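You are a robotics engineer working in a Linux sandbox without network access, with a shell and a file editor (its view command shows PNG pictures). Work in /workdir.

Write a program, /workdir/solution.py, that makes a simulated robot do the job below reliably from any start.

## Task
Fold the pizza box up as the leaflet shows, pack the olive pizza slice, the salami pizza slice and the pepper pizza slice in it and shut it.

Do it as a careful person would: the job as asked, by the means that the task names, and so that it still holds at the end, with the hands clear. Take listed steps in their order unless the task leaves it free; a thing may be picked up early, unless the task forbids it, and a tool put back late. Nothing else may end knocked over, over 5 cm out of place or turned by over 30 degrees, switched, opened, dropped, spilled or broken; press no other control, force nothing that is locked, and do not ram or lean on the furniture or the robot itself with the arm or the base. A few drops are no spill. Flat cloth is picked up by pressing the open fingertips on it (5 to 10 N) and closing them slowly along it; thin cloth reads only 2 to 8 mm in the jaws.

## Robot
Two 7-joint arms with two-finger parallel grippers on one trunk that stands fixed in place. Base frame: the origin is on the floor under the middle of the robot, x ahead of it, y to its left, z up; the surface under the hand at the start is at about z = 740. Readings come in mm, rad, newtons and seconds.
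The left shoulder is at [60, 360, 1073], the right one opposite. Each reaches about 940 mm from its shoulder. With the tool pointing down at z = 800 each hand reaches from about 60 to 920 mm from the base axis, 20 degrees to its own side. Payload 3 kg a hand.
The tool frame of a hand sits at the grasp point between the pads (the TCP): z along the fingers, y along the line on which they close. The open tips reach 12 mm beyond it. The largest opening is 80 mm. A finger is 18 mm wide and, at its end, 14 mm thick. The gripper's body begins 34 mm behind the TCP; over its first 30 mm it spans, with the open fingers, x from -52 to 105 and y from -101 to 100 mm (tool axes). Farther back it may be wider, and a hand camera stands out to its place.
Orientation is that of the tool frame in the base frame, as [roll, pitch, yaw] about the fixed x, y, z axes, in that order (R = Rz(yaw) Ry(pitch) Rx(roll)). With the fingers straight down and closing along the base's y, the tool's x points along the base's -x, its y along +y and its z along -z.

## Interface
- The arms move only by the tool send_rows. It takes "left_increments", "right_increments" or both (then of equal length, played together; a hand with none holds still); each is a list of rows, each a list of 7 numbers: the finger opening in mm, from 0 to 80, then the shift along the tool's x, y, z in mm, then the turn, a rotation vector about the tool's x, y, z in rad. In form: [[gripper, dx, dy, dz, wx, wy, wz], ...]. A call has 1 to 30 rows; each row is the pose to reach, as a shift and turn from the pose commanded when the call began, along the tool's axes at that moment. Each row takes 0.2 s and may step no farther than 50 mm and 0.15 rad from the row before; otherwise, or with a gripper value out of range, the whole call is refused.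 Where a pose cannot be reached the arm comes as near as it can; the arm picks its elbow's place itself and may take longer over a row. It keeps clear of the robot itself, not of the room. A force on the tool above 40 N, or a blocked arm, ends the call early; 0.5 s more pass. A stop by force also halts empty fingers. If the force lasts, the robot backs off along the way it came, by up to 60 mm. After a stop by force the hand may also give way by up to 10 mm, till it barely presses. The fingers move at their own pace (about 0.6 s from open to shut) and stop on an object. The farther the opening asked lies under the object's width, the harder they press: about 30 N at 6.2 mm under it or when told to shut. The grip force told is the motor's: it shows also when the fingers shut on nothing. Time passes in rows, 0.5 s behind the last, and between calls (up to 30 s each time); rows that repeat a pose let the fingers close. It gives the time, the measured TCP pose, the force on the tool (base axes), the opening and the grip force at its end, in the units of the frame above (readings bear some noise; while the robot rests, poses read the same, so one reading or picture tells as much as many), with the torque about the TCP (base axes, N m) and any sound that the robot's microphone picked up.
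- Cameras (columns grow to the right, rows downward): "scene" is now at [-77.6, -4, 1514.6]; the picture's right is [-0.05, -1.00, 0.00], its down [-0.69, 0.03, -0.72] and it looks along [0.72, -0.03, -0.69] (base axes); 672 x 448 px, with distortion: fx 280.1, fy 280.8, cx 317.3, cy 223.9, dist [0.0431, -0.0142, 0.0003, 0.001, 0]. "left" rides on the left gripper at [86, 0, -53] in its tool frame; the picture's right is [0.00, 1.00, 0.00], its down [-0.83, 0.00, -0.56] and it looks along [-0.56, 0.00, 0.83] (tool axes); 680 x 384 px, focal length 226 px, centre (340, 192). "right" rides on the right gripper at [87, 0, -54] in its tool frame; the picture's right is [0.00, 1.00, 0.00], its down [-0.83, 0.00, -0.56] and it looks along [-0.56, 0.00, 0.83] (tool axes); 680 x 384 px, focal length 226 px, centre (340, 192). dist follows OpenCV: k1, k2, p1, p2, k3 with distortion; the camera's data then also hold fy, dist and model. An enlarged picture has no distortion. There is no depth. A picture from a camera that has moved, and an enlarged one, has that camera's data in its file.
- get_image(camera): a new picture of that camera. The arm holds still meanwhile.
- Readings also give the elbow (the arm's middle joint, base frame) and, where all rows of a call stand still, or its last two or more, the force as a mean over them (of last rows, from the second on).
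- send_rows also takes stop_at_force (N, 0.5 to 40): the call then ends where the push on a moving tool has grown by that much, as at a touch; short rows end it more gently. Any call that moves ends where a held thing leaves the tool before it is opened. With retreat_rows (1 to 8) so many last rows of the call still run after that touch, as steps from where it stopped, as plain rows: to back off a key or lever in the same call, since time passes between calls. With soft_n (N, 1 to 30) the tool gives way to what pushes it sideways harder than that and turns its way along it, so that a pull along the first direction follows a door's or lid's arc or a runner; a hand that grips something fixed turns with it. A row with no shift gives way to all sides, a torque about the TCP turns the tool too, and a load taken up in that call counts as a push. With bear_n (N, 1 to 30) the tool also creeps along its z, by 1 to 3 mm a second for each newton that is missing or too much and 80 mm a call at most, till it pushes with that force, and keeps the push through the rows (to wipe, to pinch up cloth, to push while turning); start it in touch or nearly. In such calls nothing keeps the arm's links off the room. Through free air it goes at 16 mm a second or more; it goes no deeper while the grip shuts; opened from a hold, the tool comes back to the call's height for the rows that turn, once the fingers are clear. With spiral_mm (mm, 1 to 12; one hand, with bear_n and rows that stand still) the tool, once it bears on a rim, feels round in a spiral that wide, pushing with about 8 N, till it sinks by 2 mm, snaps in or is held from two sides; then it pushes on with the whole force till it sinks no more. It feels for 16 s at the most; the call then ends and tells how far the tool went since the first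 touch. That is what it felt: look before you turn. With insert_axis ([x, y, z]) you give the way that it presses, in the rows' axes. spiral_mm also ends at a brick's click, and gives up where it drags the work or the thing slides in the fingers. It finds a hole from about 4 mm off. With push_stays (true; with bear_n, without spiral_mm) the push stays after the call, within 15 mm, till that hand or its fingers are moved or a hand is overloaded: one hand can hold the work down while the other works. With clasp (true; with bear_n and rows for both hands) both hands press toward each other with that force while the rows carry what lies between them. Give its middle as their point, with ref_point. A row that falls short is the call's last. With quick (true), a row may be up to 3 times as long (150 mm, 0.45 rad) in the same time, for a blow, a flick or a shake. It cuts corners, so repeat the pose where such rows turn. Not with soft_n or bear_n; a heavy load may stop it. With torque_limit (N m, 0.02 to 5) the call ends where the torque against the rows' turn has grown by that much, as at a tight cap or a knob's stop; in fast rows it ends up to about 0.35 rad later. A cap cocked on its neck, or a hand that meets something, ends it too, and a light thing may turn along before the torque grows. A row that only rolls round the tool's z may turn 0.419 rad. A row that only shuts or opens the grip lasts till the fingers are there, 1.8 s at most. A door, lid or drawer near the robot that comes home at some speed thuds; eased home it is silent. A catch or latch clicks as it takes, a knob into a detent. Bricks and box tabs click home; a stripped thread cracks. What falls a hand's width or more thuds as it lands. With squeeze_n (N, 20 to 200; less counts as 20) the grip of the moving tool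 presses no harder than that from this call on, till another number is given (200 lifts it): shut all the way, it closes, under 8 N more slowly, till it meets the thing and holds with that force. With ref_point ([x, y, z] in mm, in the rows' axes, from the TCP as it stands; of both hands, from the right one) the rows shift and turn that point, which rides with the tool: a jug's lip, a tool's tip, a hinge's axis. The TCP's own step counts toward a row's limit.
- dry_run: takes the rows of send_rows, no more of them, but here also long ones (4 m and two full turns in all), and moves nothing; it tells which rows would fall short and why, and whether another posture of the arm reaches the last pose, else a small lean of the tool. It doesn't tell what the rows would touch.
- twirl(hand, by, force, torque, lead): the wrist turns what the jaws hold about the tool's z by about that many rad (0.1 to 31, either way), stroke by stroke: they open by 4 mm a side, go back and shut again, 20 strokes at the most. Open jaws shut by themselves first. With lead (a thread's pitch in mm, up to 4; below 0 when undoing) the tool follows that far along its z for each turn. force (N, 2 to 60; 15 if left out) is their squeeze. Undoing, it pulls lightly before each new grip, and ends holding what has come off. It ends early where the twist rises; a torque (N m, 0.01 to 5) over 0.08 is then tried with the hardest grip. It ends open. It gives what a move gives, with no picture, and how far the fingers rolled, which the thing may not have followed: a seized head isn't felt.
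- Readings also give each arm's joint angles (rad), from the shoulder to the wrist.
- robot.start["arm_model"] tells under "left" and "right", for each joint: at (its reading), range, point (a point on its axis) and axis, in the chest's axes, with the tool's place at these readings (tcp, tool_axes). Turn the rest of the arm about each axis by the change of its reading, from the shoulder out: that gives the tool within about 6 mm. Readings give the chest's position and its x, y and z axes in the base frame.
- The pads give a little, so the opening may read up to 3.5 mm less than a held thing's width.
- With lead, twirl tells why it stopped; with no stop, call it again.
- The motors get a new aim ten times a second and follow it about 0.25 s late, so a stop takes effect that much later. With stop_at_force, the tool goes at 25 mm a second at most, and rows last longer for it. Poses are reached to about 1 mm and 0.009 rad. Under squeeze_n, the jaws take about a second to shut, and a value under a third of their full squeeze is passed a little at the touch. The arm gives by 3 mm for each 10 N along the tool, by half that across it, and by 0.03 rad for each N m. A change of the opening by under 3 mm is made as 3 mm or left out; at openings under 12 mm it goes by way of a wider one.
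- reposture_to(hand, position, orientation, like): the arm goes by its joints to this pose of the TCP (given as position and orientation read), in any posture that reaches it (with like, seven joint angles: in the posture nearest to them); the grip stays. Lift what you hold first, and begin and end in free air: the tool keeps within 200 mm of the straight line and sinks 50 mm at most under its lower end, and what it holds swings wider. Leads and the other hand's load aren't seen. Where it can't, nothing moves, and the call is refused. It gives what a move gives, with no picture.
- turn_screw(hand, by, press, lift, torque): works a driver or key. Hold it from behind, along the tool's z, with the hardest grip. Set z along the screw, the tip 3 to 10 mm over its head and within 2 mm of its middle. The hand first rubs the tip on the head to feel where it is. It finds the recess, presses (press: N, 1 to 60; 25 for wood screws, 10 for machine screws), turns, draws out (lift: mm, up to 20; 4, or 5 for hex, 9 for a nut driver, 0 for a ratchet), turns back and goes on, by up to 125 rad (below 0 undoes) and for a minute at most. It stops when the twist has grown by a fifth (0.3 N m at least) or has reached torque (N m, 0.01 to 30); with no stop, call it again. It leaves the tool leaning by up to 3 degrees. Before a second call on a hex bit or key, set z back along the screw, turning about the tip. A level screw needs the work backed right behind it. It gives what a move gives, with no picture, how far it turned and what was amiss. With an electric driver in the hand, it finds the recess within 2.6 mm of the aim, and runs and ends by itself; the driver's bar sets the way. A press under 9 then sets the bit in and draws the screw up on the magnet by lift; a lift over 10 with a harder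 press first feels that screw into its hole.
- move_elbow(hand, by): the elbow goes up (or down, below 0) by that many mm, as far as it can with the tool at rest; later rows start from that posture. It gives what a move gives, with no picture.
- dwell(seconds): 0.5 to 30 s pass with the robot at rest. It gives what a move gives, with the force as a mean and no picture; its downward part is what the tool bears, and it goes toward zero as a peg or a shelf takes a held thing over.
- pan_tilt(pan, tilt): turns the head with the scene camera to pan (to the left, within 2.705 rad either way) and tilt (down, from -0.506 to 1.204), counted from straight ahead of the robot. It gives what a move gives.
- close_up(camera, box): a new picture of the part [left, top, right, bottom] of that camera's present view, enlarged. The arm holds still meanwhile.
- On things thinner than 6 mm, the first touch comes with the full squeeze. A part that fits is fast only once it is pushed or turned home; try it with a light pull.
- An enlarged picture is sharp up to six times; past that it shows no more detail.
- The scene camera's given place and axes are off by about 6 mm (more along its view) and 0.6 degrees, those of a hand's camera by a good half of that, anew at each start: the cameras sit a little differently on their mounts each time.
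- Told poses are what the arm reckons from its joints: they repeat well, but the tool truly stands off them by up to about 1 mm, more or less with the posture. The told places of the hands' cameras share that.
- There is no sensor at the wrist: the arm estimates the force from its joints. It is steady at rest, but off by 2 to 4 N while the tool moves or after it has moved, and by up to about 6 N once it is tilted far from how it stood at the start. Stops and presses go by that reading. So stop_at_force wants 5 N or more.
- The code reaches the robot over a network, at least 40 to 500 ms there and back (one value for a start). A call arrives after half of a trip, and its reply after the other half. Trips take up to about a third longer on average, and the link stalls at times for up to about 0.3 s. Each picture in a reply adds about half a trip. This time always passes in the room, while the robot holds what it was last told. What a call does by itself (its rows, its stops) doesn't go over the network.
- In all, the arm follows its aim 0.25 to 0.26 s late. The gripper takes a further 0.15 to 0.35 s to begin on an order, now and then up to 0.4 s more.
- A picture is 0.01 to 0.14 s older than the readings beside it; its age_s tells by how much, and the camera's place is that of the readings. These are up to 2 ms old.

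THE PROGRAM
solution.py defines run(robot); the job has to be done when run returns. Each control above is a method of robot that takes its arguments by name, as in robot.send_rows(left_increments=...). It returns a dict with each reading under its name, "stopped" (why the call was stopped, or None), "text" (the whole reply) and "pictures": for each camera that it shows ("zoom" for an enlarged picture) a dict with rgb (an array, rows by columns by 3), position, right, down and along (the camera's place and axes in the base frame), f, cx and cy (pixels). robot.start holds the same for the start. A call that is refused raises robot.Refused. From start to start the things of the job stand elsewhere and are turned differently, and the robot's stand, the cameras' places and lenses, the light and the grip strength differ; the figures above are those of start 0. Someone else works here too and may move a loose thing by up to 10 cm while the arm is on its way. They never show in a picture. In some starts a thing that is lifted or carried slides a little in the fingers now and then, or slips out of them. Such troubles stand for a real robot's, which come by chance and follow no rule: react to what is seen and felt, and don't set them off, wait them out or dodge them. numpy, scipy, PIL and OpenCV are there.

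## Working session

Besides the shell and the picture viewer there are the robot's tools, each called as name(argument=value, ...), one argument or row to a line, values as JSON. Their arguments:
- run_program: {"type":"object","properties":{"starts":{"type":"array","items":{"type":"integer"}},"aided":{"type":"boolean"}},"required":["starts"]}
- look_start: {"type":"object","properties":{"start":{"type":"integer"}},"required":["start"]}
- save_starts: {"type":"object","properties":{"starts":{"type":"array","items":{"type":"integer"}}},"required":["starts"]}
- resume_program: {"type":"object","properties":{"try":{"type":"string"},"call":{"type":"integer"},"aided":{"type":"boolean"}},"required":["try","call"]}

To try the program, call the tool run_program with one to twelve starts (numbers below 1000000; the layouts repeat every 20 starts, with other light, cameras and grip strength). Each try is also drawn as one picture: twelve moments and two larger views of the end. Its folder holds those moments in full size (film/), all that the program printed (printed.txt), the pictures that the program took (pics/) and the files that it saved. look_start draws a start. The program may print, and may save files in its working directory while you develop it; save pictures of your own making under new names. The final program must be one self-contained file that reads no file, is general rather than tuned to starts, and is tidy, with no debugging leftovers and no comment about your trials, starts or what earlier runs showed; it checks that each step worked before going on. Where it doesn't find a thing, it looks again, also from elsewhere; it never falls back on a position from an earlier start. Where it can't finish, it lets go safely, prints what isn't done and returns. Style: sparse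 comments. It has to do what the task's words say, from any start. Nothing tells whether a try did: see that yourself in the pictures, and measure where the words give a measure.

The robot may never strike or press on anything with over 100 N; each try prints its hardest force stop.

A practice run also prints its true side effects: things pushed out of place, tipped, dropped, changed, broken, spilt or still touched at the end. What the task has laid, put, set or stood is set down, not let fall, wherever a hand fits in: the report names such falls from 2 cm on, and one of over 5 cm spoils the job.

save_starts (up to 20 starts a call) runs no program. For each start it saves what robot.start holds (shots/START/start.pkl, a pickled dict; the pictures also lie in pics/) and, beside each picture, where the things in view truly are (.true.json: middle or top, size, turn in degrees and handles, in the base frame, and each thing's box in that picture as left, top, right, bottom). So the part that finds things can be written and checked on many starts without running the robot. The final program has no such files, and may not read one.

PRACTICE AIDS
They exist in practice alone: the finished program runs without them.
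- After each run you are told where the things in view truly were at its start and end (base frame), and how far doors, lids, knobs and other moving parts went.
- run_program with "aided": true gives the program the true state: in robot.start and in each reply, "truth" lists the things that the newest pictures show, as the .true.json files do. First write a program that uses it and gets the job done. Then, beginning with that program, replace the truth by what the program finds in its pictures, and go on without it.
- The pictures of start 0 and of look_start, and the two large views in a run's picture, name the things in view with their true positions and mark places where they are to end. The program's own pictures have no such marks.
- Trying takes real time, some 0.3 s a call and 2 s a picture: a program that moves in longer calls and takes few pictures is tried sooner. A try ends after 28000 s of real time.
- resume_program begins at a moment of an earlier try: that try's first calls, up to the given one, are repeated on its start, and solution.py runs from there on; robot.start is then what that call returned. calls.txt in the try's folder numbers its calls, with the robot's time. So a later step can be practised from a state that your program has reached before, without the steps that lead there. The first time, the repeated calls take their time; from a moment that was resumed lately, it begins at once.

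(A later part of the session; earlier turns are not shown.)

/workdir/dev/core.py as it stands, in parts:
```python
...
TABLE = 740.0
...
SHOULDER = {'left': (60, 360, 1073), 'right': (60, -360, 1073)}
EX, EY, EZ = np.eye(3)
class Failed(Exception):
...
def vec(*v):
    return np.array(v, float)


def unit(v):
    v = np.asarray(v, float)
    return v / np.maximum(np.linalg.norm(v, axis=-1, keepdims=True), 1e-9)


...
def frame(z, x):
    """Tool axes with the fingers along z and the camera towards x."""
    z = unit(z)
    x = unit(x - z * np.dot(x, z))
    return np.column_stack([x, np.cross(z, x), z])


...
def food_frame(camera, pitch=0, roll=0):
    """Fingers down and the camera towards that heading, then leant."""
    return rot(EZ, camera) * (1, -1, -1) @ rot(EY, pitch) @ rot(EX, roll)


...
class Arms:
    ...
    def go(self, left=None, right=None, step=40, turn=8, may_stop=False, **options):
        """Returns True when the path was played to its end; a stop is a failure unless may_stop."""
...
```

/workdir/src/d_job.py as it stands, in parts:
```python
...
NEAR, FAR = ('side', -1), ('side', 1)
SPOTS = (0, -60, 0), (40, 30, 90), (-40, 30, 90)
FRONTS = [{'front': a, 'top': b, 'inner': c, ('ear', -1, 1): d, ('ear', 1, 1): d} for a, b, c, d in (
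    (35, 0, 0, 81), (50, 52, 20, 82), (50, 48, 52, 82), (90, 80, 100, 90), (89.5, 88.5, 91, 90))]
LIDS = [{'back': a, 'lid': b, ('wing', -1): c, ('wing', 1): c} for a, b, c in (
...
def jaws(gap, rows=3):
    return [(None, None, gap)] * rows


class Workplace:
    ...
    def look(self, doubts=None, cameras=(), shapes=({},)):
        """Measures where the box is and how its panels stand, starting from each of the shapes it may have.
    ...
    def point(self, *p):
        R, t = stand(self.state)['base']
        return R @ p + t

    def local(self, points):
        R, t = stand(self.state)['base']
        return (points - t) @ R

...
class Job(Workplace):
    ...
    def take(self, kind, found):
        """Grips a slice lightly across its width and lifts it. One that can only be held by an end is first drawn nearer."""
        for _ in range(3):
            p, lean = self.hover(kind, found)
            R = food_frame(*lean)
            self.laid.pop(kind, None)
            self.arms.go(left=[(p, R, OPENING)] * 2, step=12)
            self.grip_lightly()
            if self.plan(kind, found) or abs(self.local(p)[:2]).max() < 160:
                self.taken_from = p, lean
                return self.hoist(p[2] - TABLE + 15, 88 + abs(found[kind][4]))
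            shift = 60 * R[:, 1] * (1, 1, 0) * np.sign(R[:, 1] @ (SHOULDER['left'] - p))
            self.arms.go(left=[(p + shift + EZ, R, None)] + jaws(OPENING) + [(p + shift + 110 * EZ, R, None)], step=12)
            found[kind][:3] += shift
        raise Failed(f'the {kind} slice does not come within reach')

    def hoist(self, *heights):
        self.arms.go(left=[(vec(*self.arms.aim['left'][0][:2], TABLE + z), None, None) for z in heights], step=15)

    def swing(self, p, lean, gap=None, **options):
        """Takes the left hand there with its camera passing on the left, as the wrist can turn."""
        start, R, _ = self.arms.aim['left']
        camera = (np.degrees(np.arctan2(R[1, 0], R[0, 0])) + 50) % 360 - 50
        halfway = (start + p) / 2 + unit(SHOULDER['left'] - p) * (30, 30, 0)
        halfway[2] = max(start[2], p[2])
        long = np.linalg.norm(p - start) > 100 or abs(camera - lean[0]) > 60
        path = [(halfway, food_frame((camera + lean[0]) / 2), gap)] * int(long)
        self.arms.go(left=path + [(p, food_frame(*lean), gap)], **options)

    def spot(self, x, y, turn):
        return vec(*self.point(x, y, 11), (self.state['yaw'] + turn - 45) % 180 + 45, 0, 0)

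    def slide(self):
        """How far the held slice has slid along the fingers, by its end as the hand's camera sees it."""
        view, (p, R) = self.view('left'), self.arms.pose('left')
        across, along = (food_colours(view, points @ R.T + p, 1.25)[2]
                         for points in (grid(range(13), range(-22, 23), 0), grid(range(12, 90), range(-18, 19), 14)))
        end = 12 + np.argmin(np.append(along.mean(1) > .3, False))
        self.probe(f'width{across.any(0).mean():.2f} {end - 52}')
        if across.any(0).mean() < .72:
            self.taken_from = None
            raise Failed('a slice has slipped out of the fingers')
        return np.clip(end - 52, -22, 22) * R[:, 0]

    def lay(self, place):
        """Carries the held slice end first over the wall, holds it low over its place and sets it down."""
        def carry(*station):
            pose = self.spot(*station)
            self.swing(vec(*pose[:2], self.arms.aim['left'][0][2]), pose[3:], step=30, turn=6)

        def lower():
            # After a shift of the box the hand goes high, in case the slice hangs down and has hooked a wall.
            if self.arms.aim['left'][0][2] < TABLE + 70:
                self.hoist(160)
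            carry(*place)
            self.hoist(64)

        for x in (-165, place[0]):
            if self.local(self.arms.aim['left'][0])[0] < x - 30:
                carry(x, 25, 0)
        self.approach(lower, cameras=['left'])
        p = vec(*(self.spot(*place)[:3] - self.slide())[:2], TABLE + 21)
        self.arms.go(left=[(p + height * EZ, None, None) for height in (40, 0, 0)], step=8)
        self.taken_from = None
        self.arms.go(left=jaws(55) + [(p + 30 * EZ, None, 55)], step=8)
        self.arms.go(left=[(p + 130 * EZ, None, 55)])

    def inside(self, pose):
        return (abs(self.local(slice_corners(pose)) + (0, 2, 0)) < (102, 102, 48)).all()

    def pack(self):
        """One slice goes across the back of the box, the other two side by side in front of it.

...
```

run_program(
  starts=[7606,8707,9808,10909,12010,13111],
)

```text
start 7606: the program ran to its end; ended at 662 s after 268 calls; force stops 0; side effects: none; picture: runs/082_start7606/film.png
truly, at the start (base frame, mm): pizza box middle [692.0, -152.0, 741.0], turned 162.0 degrees; olive pizza slice middle [685.0, 318.0, 753.0], turned 177.0 degrees; pizza box inside top [692.0, -153.0, 743.0], turned 162.0 degrees; salami pizza slice middle [684.0, 234.0, 753.0], turned 180.0 degrees; pepper pizza slice middle [684.0, 150.0, 753.0], turned -177.0 degrees; pizza tray middle [684.0, 234.0, 745.0], turned 180.0 degrees; pizza box right back ear middle [532.0, -239.0, 741.0], turned to 0.0 degrees (shut 90.0, open 0.0); pizza box right side middle [571.0, -113.0, 741.0], turned to 0.0 degrees (shut 90.0, open 0.0); pizza box back wall middle [652.0, -278.0, 741.0], turned to -0.0 degrees (shut 90.0, open 0.0); pizza box right lid wing middle [501.0, -367.0,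 741.0], turned to 0.0 degrees (shut 90.0, open 0.0); pizza box right front ear middle [612.0, 13.0, 741.0], turned to -0.0 degrees (shut 90.0, open 0.0); pizza box lid middle [614.0, -399.0, 741.0], turned to 0.0 degrees (shut 90.0, open 0.0); pizza box inner wall middle [750.0, 29.0, 741.0], turned to 0.0 degrees (shut 90.0, open 0.0); pizza box front wall middle [733.0, -26.0, 741.0], turned to -0.0 degrees (shut 90.0, open 0.0); pizza box left back ear middle [774.0, -316.0, 741.0], turned to 0.0 degrees (shut 90.0, open 0.0); pizza box wall top middle [741.0, 2.0, 741.0], turned to -0.0 degrees (shut 90.0, open 0.0)
truly, at the end (base frame, mm): pizza box middle [686.0, -46.0, 741.0], turned 91.0 degrees; olive pizza slice middle [626.0, -51.0, 752.0], turned 91.0 degrees; salami pizza slice middle [720.0, -86.0, 752.0], turned -179.0 degrees; pepper pizza slice middle [719.0, -5.0, 752.0], turned -179.0 degrees; pizza tray middle [684.0, 234.0, 745.0], turned 180.0 degrees; pizza box right back ear middle [582.0, 26.0, 767.0], turned to 90.0 degrees (shut 90.0, open 0.0); tea towel middle [382.0, 700.0, 853.0], its own corners [[496.0, 867.0, 851.0], [491.0, 865.0, 853.0], [493.0, 858.0, 854.0], [492.0, 853.0, 856.0]], 26% lying open; pizza box right lid wing middle [683.0, 52.0, 772.0], turned to 87.8 degrees (shut 90.0, open 0.0); pizza box left lid wing middle [687.0, -144.0, 772.0], turned to 87.8 degrees (shut 90.0, open 0.0)
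truly, parts that move: pizza box right back ear turns from 90 (shut) to 0 (open) degrees: 0 at the start, 0 to 151 on the way, 90 at the end; pizza box right side turns from 90 (shut) to 0 (open) degrees: 0 at the start, 0 to 90 on the way, 89.2 at the end; pizza box back wall turns from 90 (shut) to 0 (open) degrees: -0 at the start, -4.1 to 90.5 on the way, 90.5 at the end; pizza box right lid wing turns from 90 (shut) to 0 (open) degrees: 0 at the start, 0 to 95.3 on the way, 87.8 at the end; pizza box right front ear turns from 90 (shut) to 0 (open) degrees: -0 at the start, -0.1 to 146.2 on the way, 89.6 at the end; pizza box lid turns from 90 (shut) to 0 (open) degrees: 0 at the start, -2.2 to 89.6 on the way, 89.6 at the end; pizza box inner wall turns from 90 (shut) to 0 (open) degrees: 0 at the start, 0 to 103.8 on the way, 90.6 at the end; pizza box front wall turns from 90 (shut) to 0 (open) degrees: -0 at the start, -0.9 to 90.8 on the way, 89.4 at the end
== shut t=662 n=268

start 8707: the program ran to its end; ended at 596 s after 275 calls; force stops 0; side effects: none; picture: runs/082_start8707/film.png
truly, at the start (base frame, mm): pizza box middle [659.0, -110.0, 741.0], turned -162.0 degrees; olive pizza slice middle [881.0, 267.0, 753.0], turned 119.0 degrees; pizza box inside top [659.0, -112.0, 743.0], turned -162.0 degrees; salami pizza slice middle [810.0, 222.0, 753.0], turned 122.0 degrees; pepper pizza slice middle [739.0, 177.0, 753.0], turned 125.0 degrees; pizza box right side middle [538.0, -150.0, 741.0], turned to 0.0 degrees (shut 90.0, open 0.0); pizza box right back ear middle [580.0, -275.0, 741.0], turned to 0.0 degrees (shut 90.0, open 0.0); pizza box right front ear middle [496.0, -25.0, 741.0], turned to -0.0 degrees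 (shut 90.0, open 0.0); pizza box back wall middle [700.0, -236.0, 741.0], turned to -0.0 degrees (shut 90.0, open 0.0); pizza box front wall middle [617.0, 15.0, 741.0], turned to -0.0 degrees (shut 90.0, open 0.0); pizza box wall top middle [608.0, 43.0, 741.0], turned to -0.0 degrees (shut 90.0, open 0.0); pizza box right lid wing middle [630.0, -397.0, 741.0], turned to 0.0 degrees (shut 90.0, open 0.0); pizza box inner wall middle [599.0, 70.0, 741.0], turned to 0.0 degrees (shut 90.0, open 0.0); pizza box left side middle [779.0, -70.0, 741.0], turned to 0.0 degrees (shut 90.0, open 0.0); pizza box lid middle [740.0, -356.0, 741.0], turned to 0.0 degrees (shut 90.0, open 0.0); pizza box left back ear middle [821.0, -195.0, 741.0], turned to 0.0 degrees (shut 90.0, open 0.0)
truly, at the end (base frame, mm): pizza box middle [691.0, -44.0, 741.0], turned 91.0 degrees; olive pizza slice middle [633.0, -37.0, 752.0], turned 91.0 degrees; salami pizza slice middle [722.0, -85.0, 752.0], turned -180.0 degrees; pepper pizza slice middle [726.0, -5.0, 752.0], turned -179.0 degrees; pizza box right back ear middle [587.0, 28.0, 767.0], turned to 90.0 degrees (shut 90.0, open 0.0); tea towel middle [382.0, 700.0, 853.0], its own corners [[496.0, 867.0, 851.0], [491.0, 865.0, 853.0], [493.0, 858.0, 854.0], [492.0, 853.0, 856.0]], 26% lying open; pizza box right lid wing middle [689.0, 54.0, 772.0], turned to 87.8 degrees (shut 90.0, open 0.0)
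truly, parts that move: pizza box right side turns from 90 (shut) to 0 (open) degrees: 0 at the start, 0 to 89.7 on the way, 89.2 at the end; pizza box right back ear turns from 90 (shut) to 0 (open) degrees: 0 at the start, 0 to 150.8 on the way, 90 at the end; pizza box right front ear turns from 90 (shut) to 0 (open) degrees: -0 at the start, -0.6 to 146.2 on the way, 89.6 at the end; pizza box back wall turns from 90 (shut) to 0 (open) degrees: -0 at the start, -3.9 to 90.4 on the way, 90.4 at the end; pizza box front wall turns from 90 (shut) to 0 (open) degrees: -0 at the start, -1.9 to 90.9 on the way, 89.4 at the end; pizza box wall top turns from 90 (shut) to 0 (open) degrees: -0 at the start, -0 to 94.1 on the way, 89.6 at the end; pizza box right lid wing turns from 90 (shut) to 0 (open) degrees: 0 at the start, 0 to 95.8 on the way, 87.8 at the end; pizza box inner wall turns from 90 (shut) to 0 (open) degrees: 0 at the start, 0 to 104.3 on the way, 89.6 at the end
== shut t=596 n=275

start 9808: the program ran to its end; ended at 672 s after 281 calls; force stops 0; side effects: pizza salami was dropped, not set down; salami pizza slice was let fall 7 cm into its place; picture: runs/082_start9808/film.png
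truly, at the start (base frame, mm): pizza box middle [622.0, -98.0, 741.0], turned -180.0 degrees; olive pizza slice middle [824.0, 225.0, 753.0], turned 82.0 degrees; pizza box inside top [622.0, -99.0, 743.0], turned -180.0 degrees; salami pizza slice middle [740.0, 232.0, 753.0], turned 85.0 degrees; pepper pizza slice middle [656.0, 240.0, 753.0], turned 88.0 degrees; pizza box right side middle [495.0, -99.0, 741.0], turned to -0.0 degrees (shut 90.0, open 0.0); pizza box right back ear middle [496.0, -231.0, 741.0], turned to 0.0 degrees (shut 90.0, open 0.0); pizza box back wall middle [623.0, -230.0, 741.0], turned to -0.0 degrees (shut 90.0, open 0.0); pizza box inner wall middle [621.0, 92.0, 741.0], turned to 0.0 degrees (shut 90.0, open 0.0); pizza box right front ear middle [494.0, 34.0, 741.0], turned to -0.0 degrees (shut 90.0, open 0.0); pizza box wall top middle [621.0, 63.0, 741.0], turned to -0.0 degrees (shut 90.0, open 0.0); pizza box front wall middle [621.0, 35.0, 741.0], turned to -0.0 degrees (shut 90.0, open 0.0); pizza box right lid wing middle [507.0, -362.0, 741.0], turned to 0.0 degrees (shut 90.0, open 0.0); pizza tray middle [740.0, 232.0, 745.0], turned 85.0 degrees; pizza box left side middle [749.0, -97.0, 741.0], turned to 0.0 degrees (shut 90.0, open 0.0); pizza box lid middle [624.0, -357.0, 741.0], turned to 0.0 degrees (shut 90.0, open 0.0)
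truly, at the end (base frame, mm): pizza box middle [690.0, -47.0, 741.0], turned 90.0 degrees; olive pizza slice middle [631.0, -51.0, 752.0], turned 90.0 degrees; salami pizza slice middle [724.0, -88.0, 752.0], turned -180.0 degrees; pepper pizza slice middle [722.0, -8.0, 752.0], turned -180.0 degrees; pizza tray middle [740.0, 232.0, 745.0], turned 85.0 degrees; pizza box right back ear middle [586.0, 26.0, 767.0], turned to 90.0 degrees (shut 90.0, open 0.0); pizza box left lid wing middle [689.0, -145.0, 772.0], turned to 87.8 degrees (shut 90.0, open 0.0)
truly, parts that move: pizza box right side turns from 90 (shut) to 0 (open) degrees: -0 at the start, -0 to 90 on the way, 89.2 at the end; pizza box right back ear turns from 90 (shut) to 0 (open) degrees: 0 at the start, 0 to 151.4 on the way, 90 at the end; pizza box back wall turns from 90 (shut) to 0 (open) degrees: -0 at the start, -4 to 90.4 on the way, 90.4 at the end; pizza box inner wall turns from 90 (shut) to 0 (open) degrees: 0 at the start, 0 to 103.4 on the way, 90.3 at the end; pizza box right front ear turns from 90 (shut) to 0 (open) degrees: -0 at the start, -0 to 146.1 on the way, 89.6 at the end; pizza box wall top turns from 90 (shut) to 0 (open) degrees: -0 at the start, -0 to 97.2 on the way, 88.9 at the end; pizza box front wall turns from 90 (shut) to 0 (open) degrees: -0 at the start, -0.1 to 90.7 on the way, 89.4 at the end; pizza box right lid wing turns from 90 (shut) to 0 (open) degrees: 0 at the start, 0 to 94.8 on the way, 87.8 at the end
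pack: a slice has slipped out of the fingers
FAIL1 n=200 None []
== shut t=672 n=281

start 10909: the program ran to its end; ended at 626 s after 271 calls; force stops 0; side effects: none; picture: runs/082_start10909/film.png
truly, at the start (base frame, mm): pizza box middle [663.0, -140.0, 741.0], turned 162.0 degrees; olive pizza slice middle [806.0, 185.0, 753.0], turned 94.0 degrees; pizza box inside top [662.0, -142.0, 743.0], turned 162.0 degrees; salami pizza slice middle [723.0, 176.0, 753.0], turned 97.0 degrees; pepper pizza slice middle [639.0, 166.0, 753.0], turned 100.0 degrees; pizza box right back ear middle [502.0, -228.0, 741.0], turned to 0.0 degrees (shut 90.0, open 0.0); pizza box back wall middle [623.0, -266.0, 741.0], turned to -0.0 degrees (shut 90.0, open 0.0); pizza box right side middle [541.0, -102.0, 741.0], turned to 0.0 degrees (shut 90.0, open 0.0); pizza box right lid wing middle [472.0, -356.0, 741.0], turned to 0.0 degrees (shut 90.0, open 0.0); pizza box lid middle [585.0, -388.0, 741.0], turned to 0.0 degrees (shut 90.0, open 0.0); pizza box left back ear middle [744.0, -304.0, 741.0], turned to 0.0 degrees (shut 90.0, open 0.0); pizza box left side middle [784.0, -179.0, 741.0], turned to 0.0 degrees (shut 90.0, open 0.0); pizza box left lid wing middle [695.0, -426.0, 741.0], turned to 0.0 degrees (shut 90.0, open 0.0); pizza box right front ear middle [581.0, 24.0, 741.0], turned to -0.0 degrees (shut 90.0, open 0.0); pizza box front wall middle [702.0, -14.0, 741.0], turned to -0.0 degrees (shut 90.0, open 0.0); pizza tray middle [723.0, 176.0, 745.0], turned 97.0 degrees
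truly, at the end (base frame, mm): pizza box middle [692.0, -47.0, 741.0], turned 90.0 degrees; olive pizza slice middle [634.0, -51.0, 752.0], turned 90.0 degrees; salami pizza slice middle [725.0, -89.0, 752.0], turned 180.0 degrees; pepper pizza slice middle [724.0, -9.0, 752.0], turned 180.0 degrees; pizza tray middle [722.0, 176.0, 745.0], turned 96.0 degrees; pizza box right back ear middle [589.0, 26.0, 767.0], turned to 90.0 degrees (shut 90.0, open 0.0); tea towel middle [382.0, 700.0, 853.0], its own corners [[496.0, 867.0, 851.0], [491.0, 865.0, 853.0], [493.0, 858.0, 854.0], [492.0, 853.0, 856.0]], 26% lying open
truly, parts that move: pizza box right back ear turns from 90 (shut) to 0 (open) degrees: 0 at the start, 0 to 150.8 on the way, 90 at the end; pizza box back wall turns from 90 (shut) to 0 (open) degrees: -0 at the start, -3.7 to 90.5 on the way, 90.5 at the end; pizza box right side turns from 90 (shut) to 0 (open) degrees: 0 at the start, 0 to 90 on the way, 89.2 at the end; pizza box right lid wing turns from 90 (shut) to 0 (open) degrees: 0 at the start, 0 to 94.5 on the way, 87.8 at the end; pizza box lid turns from 90 (shut) to 0 (open) degrees: 0 at the start, -2.2 to 89.8 on the way, 89.8 at the end; pizza box left back ear turns from 90 (shut) to 0 (open) degrees: 0 at the start, -31.9 to 151.5 on the way, 90 at the end; pizza box left side turns from 90 (shut) to 0 (open) degrees: 0 at the start, 0 to 149.7 on the way, 89.2 at the end; pizza box left lid wing turns from 90 (shut) to 0 (open) degrees: 0 at the start, 0 to 94.9 on the way, 87.8 at the end
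== shut t=626 n=271

start 12010: the program ran to its end; ended at 648 s after 278 calls; force stops 0; side effects: none; picture: runs/082_start12010/film.png
truly, at the start (base frame, mm): pizza box middle [692.0, -29.0, 741.0], turned 165.0 degrees; olive pizza slice middle [707.0, 477.0, 753.0], turned 167.0 degrees; pizza box inside top [691.0, -31.0, 743.0], turned 165.0 degrees; salami pizza slice middle [692.0, 395.0, 753.0], turned 170.0 degrees; pepper pizza slice middle [677.0, 312.0, 753.0], turned 173.0 degrees; pizza box back wall middle [657.0, -157.0, 741.0], turned to -0.0 degrees (shut 90.0, open 0.0); pizza box right back ear middle [535.0, -124.0, 741.0], turned to 0.0 degrees (shut 90.0, open 0.0); pizza box right side middle [569.0, 4.0, 741.0], turned to 0.0 degrees (shut 90.0, open 0.0); pizza box left back ear middle [780.0, -190.0, 741.0], turned to 0.0 degrees (shut 90.0, open 0.0); pizza box lid middle [624.0, -280.0, 741.0], turned to 0.0 degrees (shut 90.0, open 0.0); pizza box left side middle [814.0, -62.0, 741.0], turned to 0.0 degrees (shut 90.0, open 0.0); pizza box right lid wing middle [510.0, -253.0, 741.0], turned to 0.0 degrees (shut 90.0, open 0.0); pizza box left lid wing middle [737.0, -314.0, 741.0], turned to 0.0 degrees (shut 90.0, open 0.0); pizza box front wall middle [726.0, 98.0, 741.0], turned to -0.0 degrees (shut 90.0, open 0.0); pizza box right front ear middle [604.0, 132.0, 741.0], turned to -0.0 degrees (shut 90.0, open 0.0); pizza box wall top middle [734.0, 126.0, 741.0], turned to -0.0 degrees (shut 90.0, open 0.0)
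truly, at the end (base frame, mm): pizza box middle [692.0, -42.0, 741.0], turned 91.0 degrees; olive pizza slice middle [634.0, -44.0, 752.0], turned 91.0 degrees; salami pizza slice middle [723.0, -82.0, 752.0], turned -180.0 degrees; pepper pizza slice middle [724.0, -3.0, 752.0], turned -180.0 degrees; pizza tray middle [692.0, 395.0, 745.0], turned 170.0 degrees; pizza box right back ear middle [588.0, 30.0, 767.0], turned to 90.0 degrees (shut 90.0, open 0.0); pizza box right lid wing middle [690.0, 56.0, 772.0], turned to 87.8 degrees (shut 90.0, open 0.0)
truly, parts that move: pizza box back wall turns from 90 (shut) to 0 (open) degrees: -0 at the start, -3.8 to 90.5 on the way, 90.5 at the end; pizza box right back ear turns from 90 (shut) to 0 (open) degrees: 0 at the start, -0.3 to 150.9 on the way, 90 at the end; pizza box right side turns from 90 (shut) to 0 (open) degrees: 0 at the start, 0 to 90.1 on the way, 89.2 at the end; pizza box left back ear turns from 90 (shut) to 0 (open) degrees: 0 at the start, -32.9 to 151.1 on the way, 90 at the end; pizza box lid turns from 90 (shut) to 0 (open) degrees: 0 at the start, -2.1 to 89.7 on the way, 89.7 at the end; pizza box left side turns from 90 (shut) to 0 (open) degrees: 0 at the start, 0 to 149.9 on the way, 89.2 at the end; pizza box right lid wing turns from 90 (shut) to 0 (open) degrees: 0 at the start, 0 to 94.2 on the way, 87.8 at the end; pizza box left lid wing turns from 90 (shut) to 0 (open) degrees: 0 at the start, 0 to 93.6 on the way, 87.8 at the end
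== shut t=648 n=278

start 13111: the program ran to its end; ended at 651 s after 280 calls; force stops 0; side effects: none; picture: runs/082_start13111/film.png
truly, at the start (base frame, mm): pizza box middle [711.0, -108.0, 741.0], turned 179.0 degrees; olive pizza slice middle [753.0, 215.0, 753.0], turned 73.0 degrees; pizza box inside top [710.0, -109.0, 743.0], turned 179.0 degrees; salami pizza slice middle [671.0, 234.0, 753.0], turned 76.0 degrees; pepper pizza slice middle [589.0, 254.0, 753.0], turned 79.0 degrees; pizza box back wall middle [707.0, -240.0, 741.0], turned to -0.0 degrees (shut 90.0, open 0.0); pizza box right back ear middle [580.0, -236.0, 741.0], turned to 0.0 degrees (shut 90.0, open 0.0); pizza box right side middle [583.0, -105.0, 741.0], turned to 0.0 degrees (shut 90.0, open 0.0); pizza tray middle [671.0, 234.0, 745.0], turned 76.0 degrees; pizza box left back ear middle [834.0, -243.0, 741.0], turned to 0.0 degrees (shut 90.0, open 0.0); pizza box left side middle [838.0, -111.0, 741.0], turned to 0.0 degrees (shut 90.0, open 0.0); pizza box lid middle [704.0, -367.0, 741.0], turned to 0.0 degrees (shut 90.0, open 0.0); pizza box right lid wing middle [587.0, -368.0, 741.0], turned to 0.0 degrees (shut 90.0, open 0.0); pizza box right front ear middle [587.0, 28.0, 741.0], turned to -0.0 degrees (shut 90.0, open 0.0); pizza box front wall middle [714.0, 25.0, 741.0], turned to -0.0 degrees (shut 90.0, open 0.0); pizza box left lid wing middle [821.0, -373.0, 741.0], turned to 0.0 degrees (shut 90.0, open 0.0)
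truly, at the end (base frame, mm): pizza box middle [696.0, -44.0, 741.0], turned 90.0 degrees; olive pizza slice middle [639.0, -46.0, 752.0], turned 90.0 degrees; salami pizza slice middle [730.0, -85.0, 752.0], turned -180.0 degrees; pepper pizza slice middle [728.0, -5.0, 752.0], turned -180.0 degrees; pizza tray middle [671.0, 234.0, 745.0], turned 76.0 degrees; pizza box right back ear middle [593.0, 29.0, 767.0], turned to 90.0 degrees (shut 90.0, open 0.0); tea towel middle [382.0, 700.0, 853.0], its own corners [[496.0, 867.0, 851.0], [491.0, 865.0, 853.0], [493.0, 858.0, 854.0], [492.0, 853.0, 856.0]], 26% lying open
truly, parts that move: pizza box back wall turns from 90 (shut) to 0 (open) degrees: -0 at the start, -3.6 to 90.5 on the way, 90.5 at the end; pizza box right back ear turns from 90 (shut) to 0 (open) degrees: 0 at the start, 0 to 150.5 on the way, 90 at the end; pizza box right side turns from 90 (shut) to 0 (open) degrees: 0 at the start, 0 to 89.9 on the way, 89.2 at the end; pizza box left back ear turns from 90 (shut) to 0 (open) degrees: 0 at the start, -33.3 to 151.7 on the way, 90 at the end; pizza box left side turns from 90 (shut) to 0 (open) degrees: 0 at the start, 0 to 150.1 on the way, 89.2 at the end; pizza box lid turns from 90 (shut) to 0 (open) degrees: 0 at the start, -2 to 89.5 on the way, 89.5 at the end; pizza box right lid wing turns from 90 (shut) to 0 (open) degrees: 0 at the start, 0 to 94.4 on the way, 87.8 at the end; pizza box right front ear turns from 90 (shut) to 0 (open) degrees: -0 at the start, -0.4 to 145.9 on the way, 89.6 at the end
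== shut t=651 n=280
```

```bash
cd /workdir; R=runs/082_start9808; awk '/== fold_wings/{f=1} /== pack/{f=0} f' $R/log.txt | cut -c1-170 | sed -n 22,75p; grep -h "width" runs/082_*/log.txt | tr '\n' ' '
```

```text
[174] width0.91 4
[175]   mv [('l', 7, ([599.5, -50.8, 762. ]), ([-1.3,  0.1,  4.9]), 46.3, 2.2)] 449.0
[176]   mv [('l', 7, ([599.4, -50.4, 791.6]), ([0. , 0.5, 1. ]), 55.2, 0.1)] 451.6
[177]   mv [('l', 3, ([599.4, -50.8, 890.9]), ([0.7, 0.3, 0.7]), 55.2, 0.0)] 453.0
[177] lay (0, -60, 0)
[179] L23 pack (659,-47,-90)  ok=0.80 n=1 front=90 top=88 inner=91 back=26 lid=15 flap=102 sn=89 wn=52 enF=90 enB=90 sf=90 wf=51 efF=90 efB=90 3.6s 
[180] S9 slices s@[741.1 230.  750.6 -95.    0.    0. ] p@[658.  237.4 750.6 -91.9   0.    0. ]
[181] S10 slices o@[600.  -50.4 750.6 -89.8   0.    0. ]
[182]   mv [('l', 13, ([741.1, 229.8, 870.1]), ([-2.8,  0.8,  0.9]), 60.2, 0.0)] 464.4
[183] S11 hover s@[739.5 231.1 750.6 -95.1   0.    0. ] p@[655.7 238.2 750.6 -92.4   0.    0. ]
[183] S12 hover s@[ 739.8  231.4  750.6 -275.     0.     0. ] p@[ 655.7  238.3  750.6 -272.3    0.     0. ]
[184]   mv [('l', 2, ([740.6, 231.4, 805.3]), ([-0.2,  0.2,  2.3]), 60.2, 0.0)] 466.1
[185] S13 hover s@[739.6 230.8 750.6 -95.1   0.    0. ] p@[656.5 238.6 750.6 -92.4   0.    0. ]
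[185] S14 hover p@[ 656.5  238.6  750.6 -452.4    0.     0. ] s@[ 739.4  231.   750.6 -454.8    0.     0. ]
[186]   mv [('l', 5, ([739.2, 230.6, 760.2]), ([-1.4,  1.4,  3.1]), 60.2, 0.0)] 468.5
[187]   mv [('l', 1, ([739. , 230.7, 760.1]), ([-1.4,  1.5,  3.1]), 52.2, 0.1)] 469.9
[188]   mv [('l', 1, ([739. , 230.7, 760.1]), ([-1.4,  1.4,  3.1]), 46.9, 2.1)] 471.1
[189]   mv [('l', 1, ([739. , 230.7, 760.1]), ([-1.5,  1.4,  3.1]), 47.1, 3.2)] 472.1
[190]   mv [('l', 1, ([739. , 230.7, 760.1]), ([-1.5,  1.4,  3.1]), 47.1, 3.0)] 473.1
[191]   mv [('l', 5, ([739.8, 230.5, 828. ]), ([0.4, 1. , 1.1]), 46.9, 2.5)] 474.9
[192]   mv [('l', 6, ([684.1, 119.5, 828. ]), ([-1.5,  0.9,  0.2]), 47.1, 3.2)] 477.0
[193]   mv [('l', 8, ([684.3, -86.2, 828.5]), ([-1.5,  1.2,  1. ]), 46.8, 2.2)] 479.4
[194]   mv [('l', 16, ([686.5, -85.4, 828. ]), ([-0.6, -0.1,  2.1]), 45.8, 0.0)] 483.4
[194]    stop: stopped in row 16 (left hand): the held thing left the tool; the commanded pose is now the
[195]   mv [('l', 1, ([688.8, -86. , 828.1]), ([-0.6, -1.5,  3. ]), 45.8, 0.0)] 484.5
[196]   mv [('l', 2, ([688.9, -86.6, 804.7]), ([-0.2,  1.8,  1.5]), 45.8, 0.0)] 485.7
[198] L24 approach (659,-46,-90)  ok=0.84 n=2 front=90 top=88 inner=91 back=26 lid=14 flap=102 sn=89 wn=51 enF=90 enB=90 sf=90 wf=51 efF=90 efB=90 3.6s 
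[199] width0.00 17
[199] lay (40, 30, 90)
[200] FAIL1 n=200 None []
[201]   mv [('l', 9, ([688.6, -86.2, 874.5]), ([-1.1,  0.1,  2.7]), 67.8, 0.0)] 494.4
[202]   mv [('l', 3, ([688.5, -86. , 973.8]), ([-0.6,  1.6,  0. ]), 67.8, 0.0)] 495.8
[206] L25 attempt (659,-46,-90)  ok=0.84 n=3 front=90 top=88 inner=91 back=24 lid=16 flap=102 sn=89 wn=50 enF=90 enB=90 sf=90 wf=51 efF=90 efB=90 4.0s 
[208] L26 pack (658,-46,-90)  ok=0.86 n=1 front=90 top=88 inner=91 back=26 lid=14 flap=102 sn=89 wn=52 enF=90 enB=90 sf=90 wf=51 efF=90 efB=90 3.6s 
[209] S15 slices p@[657.9 237.5 750.6 -92.    0.    0. ]
[210] S16 slices o@[600.4 -50.3 750.6 -89.4   0.    0. ] s@[684.3 -85.2 750.6  -7.    0.    0. ]
[211]   mv [('l', 14, ([684.7, -85.1, 871.6]), ([-1.4,  1.2,  1.1]), 59.8, 0.0)] 515.0
[212] S17 hover s@[684.6 -85.1 750.6  -7.3   0.    0. ]
[212] S18 hover s@[ 684.7  -85.   750.6 -187.4    0.     0. ]
[213]   mv [('l', 2, ([684.8, -84.3, 806.3]), ([-1.2, -0.6,  0.9]), 59.8, 0.1)] 516.8
[214] S19 hover s@[684.9 -85.4 750.6  -7.1   0.    0. ]
[214] S20 hover s@[ 684.8  -85.4  750.6 -367.2    0.     0. ]
[215]   mv [('l', 5, ([685.1, -84.9, 761.5]), ([-1.4,  0.9,  1.3]), 59.8, 0.0)] 519.2
[216]   mv [('l', 1, ([685.1, -85.9, 761.3]), ([-1.5,  0.6,  1. ]), 51.8, 0.1)] 520.4
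[217]   mv [('l', 1, ([685.1, -85.9, 761.4]), ([-1.4,  0.6,  1.1]), 46.0, 0.8)] 521.7
[218]   mv [('l', 1, ([685.1, -85.9, 761.4]), ([-1.4,  0.6,  1.1]), 46.3, 2.5)] 522.8
[219]   mv [('l', 1, ([685.1, -85.9, 761.4]), ([-1.4,  0.6,  1.2]), 46.4, 2.1)] 523.8
[220]   mv [('l', 5, ([684.8, -85.3, 828.2]), ([-2.1,  0.2, -0.8]), 46.4, 1.8)] 525.6
[221]   mv [('l', 2, ([688.2, -87.2, 827.9]), ([-1.6, -0.3,  1.5]), 46.5, 2.2)] 526.8
[222]   mv [('l', 2, ([688.9, -86.4, 804.9]), ([-1.7,  0. ,  0.2]), 46.4, 2.3)] 528.0
[224] L27 approach (659,-46,-90)  ok=0.83 n=2 front=90 top=88 inner=91 back=26 lid=13 flap=102 sn=89 wn=51 enF=90 enB=90 sf=90 wf=51 efF=90 efB=90 3.3s 
[225] width0.89 4
[226]   mv [('l', 7, ([693.4, -86.2, 761.9]), ([-2. ,  2.4,  3.1]), 46.3, 1.6)] 535.0
[227]   mv [('l', 7, ([693.3, -86.4, 791.4]), ([-1.6,  1.7,  0.3]), 55.5, 0.0)] 537.4
[189] width0.91 4 [215] width0.89 4 [240] width0.89 2 [199] width0.98 2 [223] width0.93 1 [247] width0.87 2 [192] width0.93 2 [220] width0.89 2 [250] width0.93 0 [189] width0.91 4 [213] width0.84 3 [237] width0.82 4 [191] width0.96 -4 [220] width0.91 1 [244] width0.84 5 [174] width0.91 4 [199] width0.00 17 [225] width0.89 4 [250] width0.93 3 
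```

View /workdir/runs/082_start9808/fail1.png

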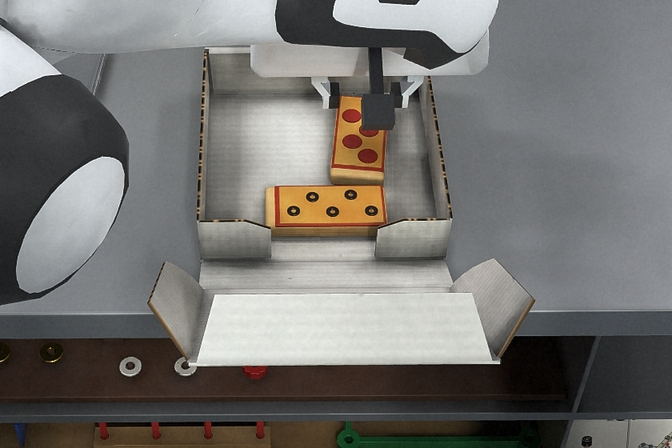

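```bash
cd /workdir
python3 - <<'E'
p='src/d_job.py'; s=open(p).read()
def rep(a,b):
    global s
    assert s.count(a)==1,(s.count(a),a); s=s.replace(a,b)
i=s.index("    def lay(self, place):"); j=s.index("    def inside(self, pose):")
s=s[:i]+'''    def lay(self, place):
        """Carries the held slice end first over the wall, goes on so low that it cannot fall far and sets it down."""
        def carry(*station):
            pose = self.spot(*station)
            self.swing(vec(*pose[:2], self.arms.aim['left'][0][2]), pose[3:], step=30, turn=6)

        def enter():
            if self.local(self.arms.aim['left'][0])[0] < -130:
                carry(-165, 25, 0)
            p, R, _ = self.arms.aim['left']
            self.arms.go(left=[(self.point(x, 25, z), frame(-EZ, R[:, 0]), None)
                               for x, z in ((-38, p[2] - TABLE), (-24, LOW))], step=30, turn=6)
            self.slide()
            carry(*place)

        for _ in range(3):
            enter()
            shift, slide = self.look(cameras=['left']), self.slide()
            if shift < 10:
                p = vec(*(self.spot(*place)[:3] - slide)[:2], TABLE + 21)
                self.arms.go(left=[(p + height * EZ, None, None) for height in (40, 0, 0)], step=8)
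                self.taken_from = None
                self.arms.go(left=jaws(55) + [(p + 30 * EZ, None, 55)], step=8)
                return self.hoist(150)
            self.hoist(HIGH)
        raise Failed('the box does not stay in place')

'''+s[j:]
rep("return self.hoist(p[2] - TABLE + 15, 88 + abs(found[kind][4]))","return self.hoist(p[2] - TABLE + 15, LOW if self.inside(found[kind]) else HIGH + abs(found[kind][4]))")
rep("if across.any(0).mean() < .72:","if across.any(0).mean() < .72 or end < 24:")
rep('''        halfway = (start + p) / 2 + unit(SHOULDER['left'] - p) * (30, 30, 0)
        halfway[2] = max(start[2], p[2])
        long = np.linalg.norm(p - start) > 100 or abs(camera - lean[0]) > 60
        path = [(halfway, food_frame((camera + lean[0]) / 2), gap)] * int(long)
''','''        far = np.linalg.norm(p - start) > 100
        halfway = (start + p) / 2 + far * unit(SHOULDER['left'] - p) * (30, 30, 0)
        halfway[2] = max(start[2], p[2])
        path = [(halfway, food_frame((camera + lean[0]) / 2), gap)] * int(far or abs(camera - lean[0]) > 60)
''')
rep("SPOTS = (0, -60, 0), (40, 30, 90), (-40, 30, 90)\n","SPOTS = (0, -60, 0), (40, 30, 90), (-40, 30, 90)\nHIGH, LOW = 84, 62  # TCP heights at which a slice is carried over the wall and inside the box\n")
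open(p,'w').write(s)
E
python3 dev/build.py "pack+" 1 082_start9808 fold_wings; grep -n "broken\|dent" runs/0[0-7]*/*.txt 2>/dev/null | cut -c1-200 | head
```

```text
/workdir/runs/082_start9808 {'survey': '18', 'fold_near_side': '26', 'fold_far_side': '42', 'fold_front_ears': '67', 'raise_front': '77', 'roll_front': '93', 'fold_back_ears': '116', 'raise_lid': '131', 'fold_flap': '139', 'fold_wings': '153', 'pack': '258', 'lower_lid': '271', 'shut': '281'}
```

resume_program(
  try="082_start9808",
  call=153,
  aided=true,
)

```text
start 9808: the program ran to its end; ended at 549 s after 77 calls; force stops 0; side effects: none; picture: runs/083_start9808/film.png
truly, at the start (base frame, mm): pizza box middle [622.0, -98.0, 741.0], turned -180.0 degrees; olive pizza slice middle [824.0, 225.0, 753.0], turned 82.0 degrees; pizza box inside top [622.0, -99.0, 743.0], turned -180.0 degrees; salami pizza slice middle [740.0, 232.0, 753.0], turned 85.0 degrees; pepper pizza slice middle [656.0, 240.0, 753.0], turned 88.0 degrees; pizza box right side middle [495.0, -99.0, 741.0], turned to -0.0 degrees (shut 90.0, open 0.0); pizza box right back ear middle [496.0, -231.0, 741.0], turned to 0.0 degrees (shut 90.0, open 0.0); pizza box back wall middle [623.0, -230.0, 741.0], turned to -0.0 degrees (shut 90.0, open 0.0); pizza box inner wall middle [621.0, 92.0, 741.0], turned to 0.0 degrees (shut 90.0, open 0.0); pizza box right front ear middle [494.0, 34.0, 741.0], turned to -0.0 degrees (shut 90.0, open 0.0); pizza box wall top middle [621.0, 63.0, 741.0], turned to -0.0 degrees (shut 90.0, open 0.0); pizza box front wall middle [621.0, 35.0, 741.0], turned to -0.0 degrees (shut 90.0, open 0.0); pizza box right lid wing middle [507.0, -362.0, 741.0], turned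 to 0.0 degrees (shut 90.0, open 0.0); pizza tray middle [740.0, 232.0, 745.0], turned 85.0 degrees; pizza box left side middle [749.0, -97.0, 741.0], turned to 0.0 degrees (shut 90.0, open 0.0); pizza box lid middle [624.0, -357.0, 741.0], turned to 0.0 degrees (shut 90.0, open 0.0)
truly, at the end (base frame, mm): pizza box middle [658.0, -45.0, 741.0], turned 90.0 degrees; olive pizza slice middle [600.0, -48.0, 752.0], turned 90.0 degrees; pizza box inside top [656.0, -45.0, 743.0], turned 90.0 degrees; salami pizza slice middle [691.0, -86.0, 752.0], turned -180.0 degrees; pepper pizza slice middle [692.0, -6.0, 752.0], turned 180.0 degrees; pizza box left lid wing middle [435.0, -155.0, 843.0], turned to 52.2 degrees (shut 90.0, open 0.0); pizza box right lid wing middle [434.0, 64.0, 843.0], turned to 51.8 degrees (shut 90.0, open 0.0); pizza box lid flap middle [365.0, -46.0, 907.0], turned to 100.2 degrees (shut 90.0, open 0.0); pizza tray middle [740.0, 232.0, 745.0], turned 85.0 degrees; pizza box left back ear middle [554.0, -119.0, 767.0], turned to 89.4 degrees (shut 90.0, open 0.0); pizza box right back ear middle [554.0, 28.0, 767.0], turned to 89.7 degrees (shut 90.0, open 0.0); pizza box left side middle [658.0, -147.0, 767.0], turned to 89.4 degrees (shut 90.0, open 0.0); pizza box right side middle [657.0, 57.0, 767.0], turned to 89.1 degrees (shut 90.0, open 0.0); pizza box lid middle [427.0, -46.0, 829.0], turned to 13.1 degrees (shut 90.0, open 0.0)
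truly, parts that move: pizza box right side turns from 90 (shut) to 0 (open) degrees: -0 at the start, -0 to 90 on the way, 89.1 at the end; pizza box right back ear turns from 90 (shut) to 0 (open) degrees: 0 at the start, 0 to 151.4 on the way, 89.7 at the end; pizza box back wall turns from 90 (shut) to 0 (open) degrees: -0 at the start, -4 to 29.9 on the way, 26.4 at the end; pizza box inner wall turns from 90 (shut) to 0 (open) degrees: 0 at the start, 0 to 103.4 on the way, 90.3 at the end; pizza box right front ear turns from 90 (shut) to 0 (open) degrees: -0 at the start, -0 to 146.1 on the way, 89.6 at the end; pizza box wall top turns from 90 (shut) to 0 (open) degrees: -0 at the start, -0 to 97.2 on the way, 88.9 at the end; pizza box front wall turns from 90 (shut) to 0 (open) degrees: -0 at the start, -0.1 to 90.7 on the way, 89.4 at the end; pizza box right lid wing turns from 90 (shut) to 0 (open) degrees: 0 at the start, 0 to 53.1 on the way, 51.8 at the end
== pack t=548 n=77
```

```bash
cd /workdir; grep -v "  mv\| S[0-9]" runs/083_start9808/log.txt | cut -c1-120; grep -c "" runs/083_start9808/log.txt; cp -r src bak/src083
```

```text
[2] L1 pack (659,-47,-90) d=(0.8,-1.5,0.1) tilt=0 ok=0.82 n=1 front=90 top=88 inner=91 back=26 lid=15/13 flap=102/100 sn
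[17] width0.96 2
[20] L2 lay (659,-46,-90) d=(1.0,-1.4,0.1) tilt=0 ok=0.82 n=2 front=90/89 top=88/89 inner=91/90 back=26/26 lid=14/13 fla
[21] width0.93 3
[24] lay (0, -60, 0)
[26] L3 pack (659,-47,-90) d=(0.9,-1.6,0.1) tilt=0 ok=0.81 n=1 front=90 top=88 inner=91 back=26 lid=15/13 flap=102/100 s
[41] width0.98 1
[44] L4 lay (659,-46,-90) d=(1.1,-1.4,0.2) tilt=0 ok=0.84 n=2 front=90/89 top=88/89 inner=91/90 back=26/26 lid=14/13 fla
[45] width0.91 3
[48] lay (40, 30, 90)
[50] L5 pack (659,-46,-90) d=(0.9,-1.4,0.1) tilt=0 ok=0.82 n=1 front=90 top=88 inner=91 back=26 lid=15/13 flap=102/100 s
[65] width1.00 2
[68] L6 lay (659,-47,-90) d=(1.1,-1.5,0.1) tilt=0 ok=0.85 n=2 front=90/89 top=88/89 inner=91/90 back=26/26 lid=14 flap=1
[69] width0.89 5
[72] lay (-40, 30, 90)
[74] L7 pack (659,-47,-90) d=(0.8,-1.5,0.1) tilt=0 ok=0.83 n=1 front=90 top=88 inner=91 back=26 lid=15/13 flap=102/100 s
[77] == pack t=548 n=77
79
```

```bash
cd /workdir && DROPS="lambda x,y,z: x>-108, None, lambda x,y,z: x>-185, None, lambda x,y,z: x>-50, None" TRIES=6 python3 dev/build.py "pack+" 1 072_start312 fold_wings >/dev/null
```

```text
(no output)
```

resume_program(
  try="072_start312",
  call=169,
  aided=true,
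)

```text
start 312: the program ran to its end; ended at 618 s after 142 calls; force stops 0; side effects: none; picture: runs/084_start312/film.png
truly, at the start (base frame, mm): pizza box middle [678.0, -198.0, 741.0], turned 171.0 degrees; olive pizza slice middle [778.0, 232.0, 753.0], turned 103.0 degrees; pizza box inside top [678.0, -200.0, 743.0], turned 171.0 degrees; salami pizza slice middle [697.0, 209.0, 753.0], turned 106.0 degrees; pepper pizza slice middle [616.0, 185.0, 753.0], turned 109.0 degrees; pizza box right back ear middle [532.0, -309.0, 741.0], turned to 0.0 degrees (shut 90.0, open 0.0); pizza box back wall middle [658.0, -329.0, 741.0], turned to -0.0 degrees (shut 90.0, open 0.0); pizza box right side middle [552.0, -179.0, 741.0], turned to 0.0 degrees (shut 90.0, open 0.0); pizza tray middle [697.0, 209.0, 745.0], turned 106.0 degrees; pizza box right lid wing middle [521.0, -440.0, 741.0], turned to 0.0 degrees (shut 90.0, open 0.0); pizza box lid middle [638.0, -454.0, 741.0], turned to 0.0 degrees (shut 90.0, open 0.0); pizza box left back ear middle [783.0, -348.0, 741.0], turned to 0.0 degrees (shut 90.0, open 0.0); pizza box left side middle [804.0, -218.0, 741.0], turned to 0.0 degrees (shut 90.0, open 0.0); pizza box right front ear middle [573.0, -48.0, 741.0], turned to -0.0 degrees (shut 90.0, open 0.0); pizza box front wall middle [699.0, -68.0, 741.0], turned to -0.0 degrees (shut 90.0, open 0.0); pizza box left lid wing middle [753.0, -476.0, 741.0], turned to 0.0 degrees (shut 90.0, open 0.0)
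truly, at the end (base frame, mm): pizza box middle [654.0, -46.0, 741.0], turned 90.0 degrees; olive pizza slice middle [596.0, -14.0, 752.0], turned 90.0 degrees; pizza box inside top [652.0, -46.0, 743.0], turned 90.0 degrees; salami pizza slice middle [686.0, -86.0, 752.0], turned 180.0 degrees; pepper pizza slice middle [686.0, -7.0, 752.0], turned 180.0 degrees; pizza box left lid wing middle [428.0, -155.0, 841.0], turned to 51.9 degrees (shut 90.0, open 0.0); pizza box right lid wing middle [429.0, 64.0, 841.0], turned to 51.8 degrees (shut 90.0, open 0.0); pizza tray middle [697.0, 209.0, 745.0], turned 106.0 degrees; pizza box lid flap middle [358.0, -45.0, 903.0], turned to 100.0 degrees (shut 90.0, open 0.0); pizza box left back ear middle [550.0, -119.0, 767.0], turned to 88.8 degrees (shut 90.0, open 0.0); pizza box right back ear middle [551.0, 28.0, 767.0], turned to 89.3 degrees (shut 90.0, open 0.0); pizza box left side middle [654.0, -148.0, 767.0], turned to 89.2 degrees (shut 90.0, open 0.0); pizza box right side middle [654.0, 56.0, 767.0], turned to 89.1 degrees (shut 90.0, open 0.0); tea towel middle [382.0, 700.0, 853.0], its own corners [[496.0, 867.0, 851.0], [491.0, 865.0, 853.0], [492.0, 858.0, 854.0], [492.0, 854.0, 856.0]], 26% lying open; pizza box lid middle [421.0, -45.0, 827.0], turned to 12.5 degrees (shut 90.0, open 0.0)
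truly, parts that move: pizza box right back ear turns from 90 (shut) to 0 (open) degrees: 0 at the start, 0 to 150.9 on the way, 89.3 at the end; pizza box back wall turns from 90 (shut) to 0 (open) degrees: -0 at the start, -3.8 to 28.7 on the way, 25.7 at the end; pizza box right side turns from 90 (shut) to 0 (open) degrees: 0 at the start, 0 to 89.7 on the way, 89.1 at the end; pizza box right lid wing turns from 90 (shut) to 0 (open) degrees: 0 at the start, 0 to 52.9 on the way, 51.8 at the end; pizza box lid turns from 90 (shut) to 0 (open) degrees: 0 at the start, -2 to 40.7 on the way, 12.5 at the end; pizza box left back ear turns from 90 (shut) to 0 (open) degrees: 0 at the start, -32.8 to 150.3 on the way, 88.8 at the end; pizza box left side turns from 90 (shut) to 0 (open) degrees: 0 at the start, 0 to 150 on the way, 89.2 at the end; pizza box right front ear turns from 90 (shut) to 0 (open) degrees: -0 at the start, -0.5 to 146.1 on the way, 89.6 at the end
DROP at [-105.9   25.    84. ]
L2 lay d=(1.1,-0.9,-0.1) tilt=0 ok=0.77 moved=60
DROP at [-183.9    6.4   84. ]
pack: a slice has slipped out of the fingers
FAIL1 n=97 ([654.0, -46.0, 741.0], 90.0, 0) [('o', ([-32., -59.,  12.]), 90.0, 0), ('s', ([40., 31., 12.]), 180.0, 0), ('p', ([-188.,    6.,   18.]), 94.0, 5)]
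== pack t=618 n=142
```

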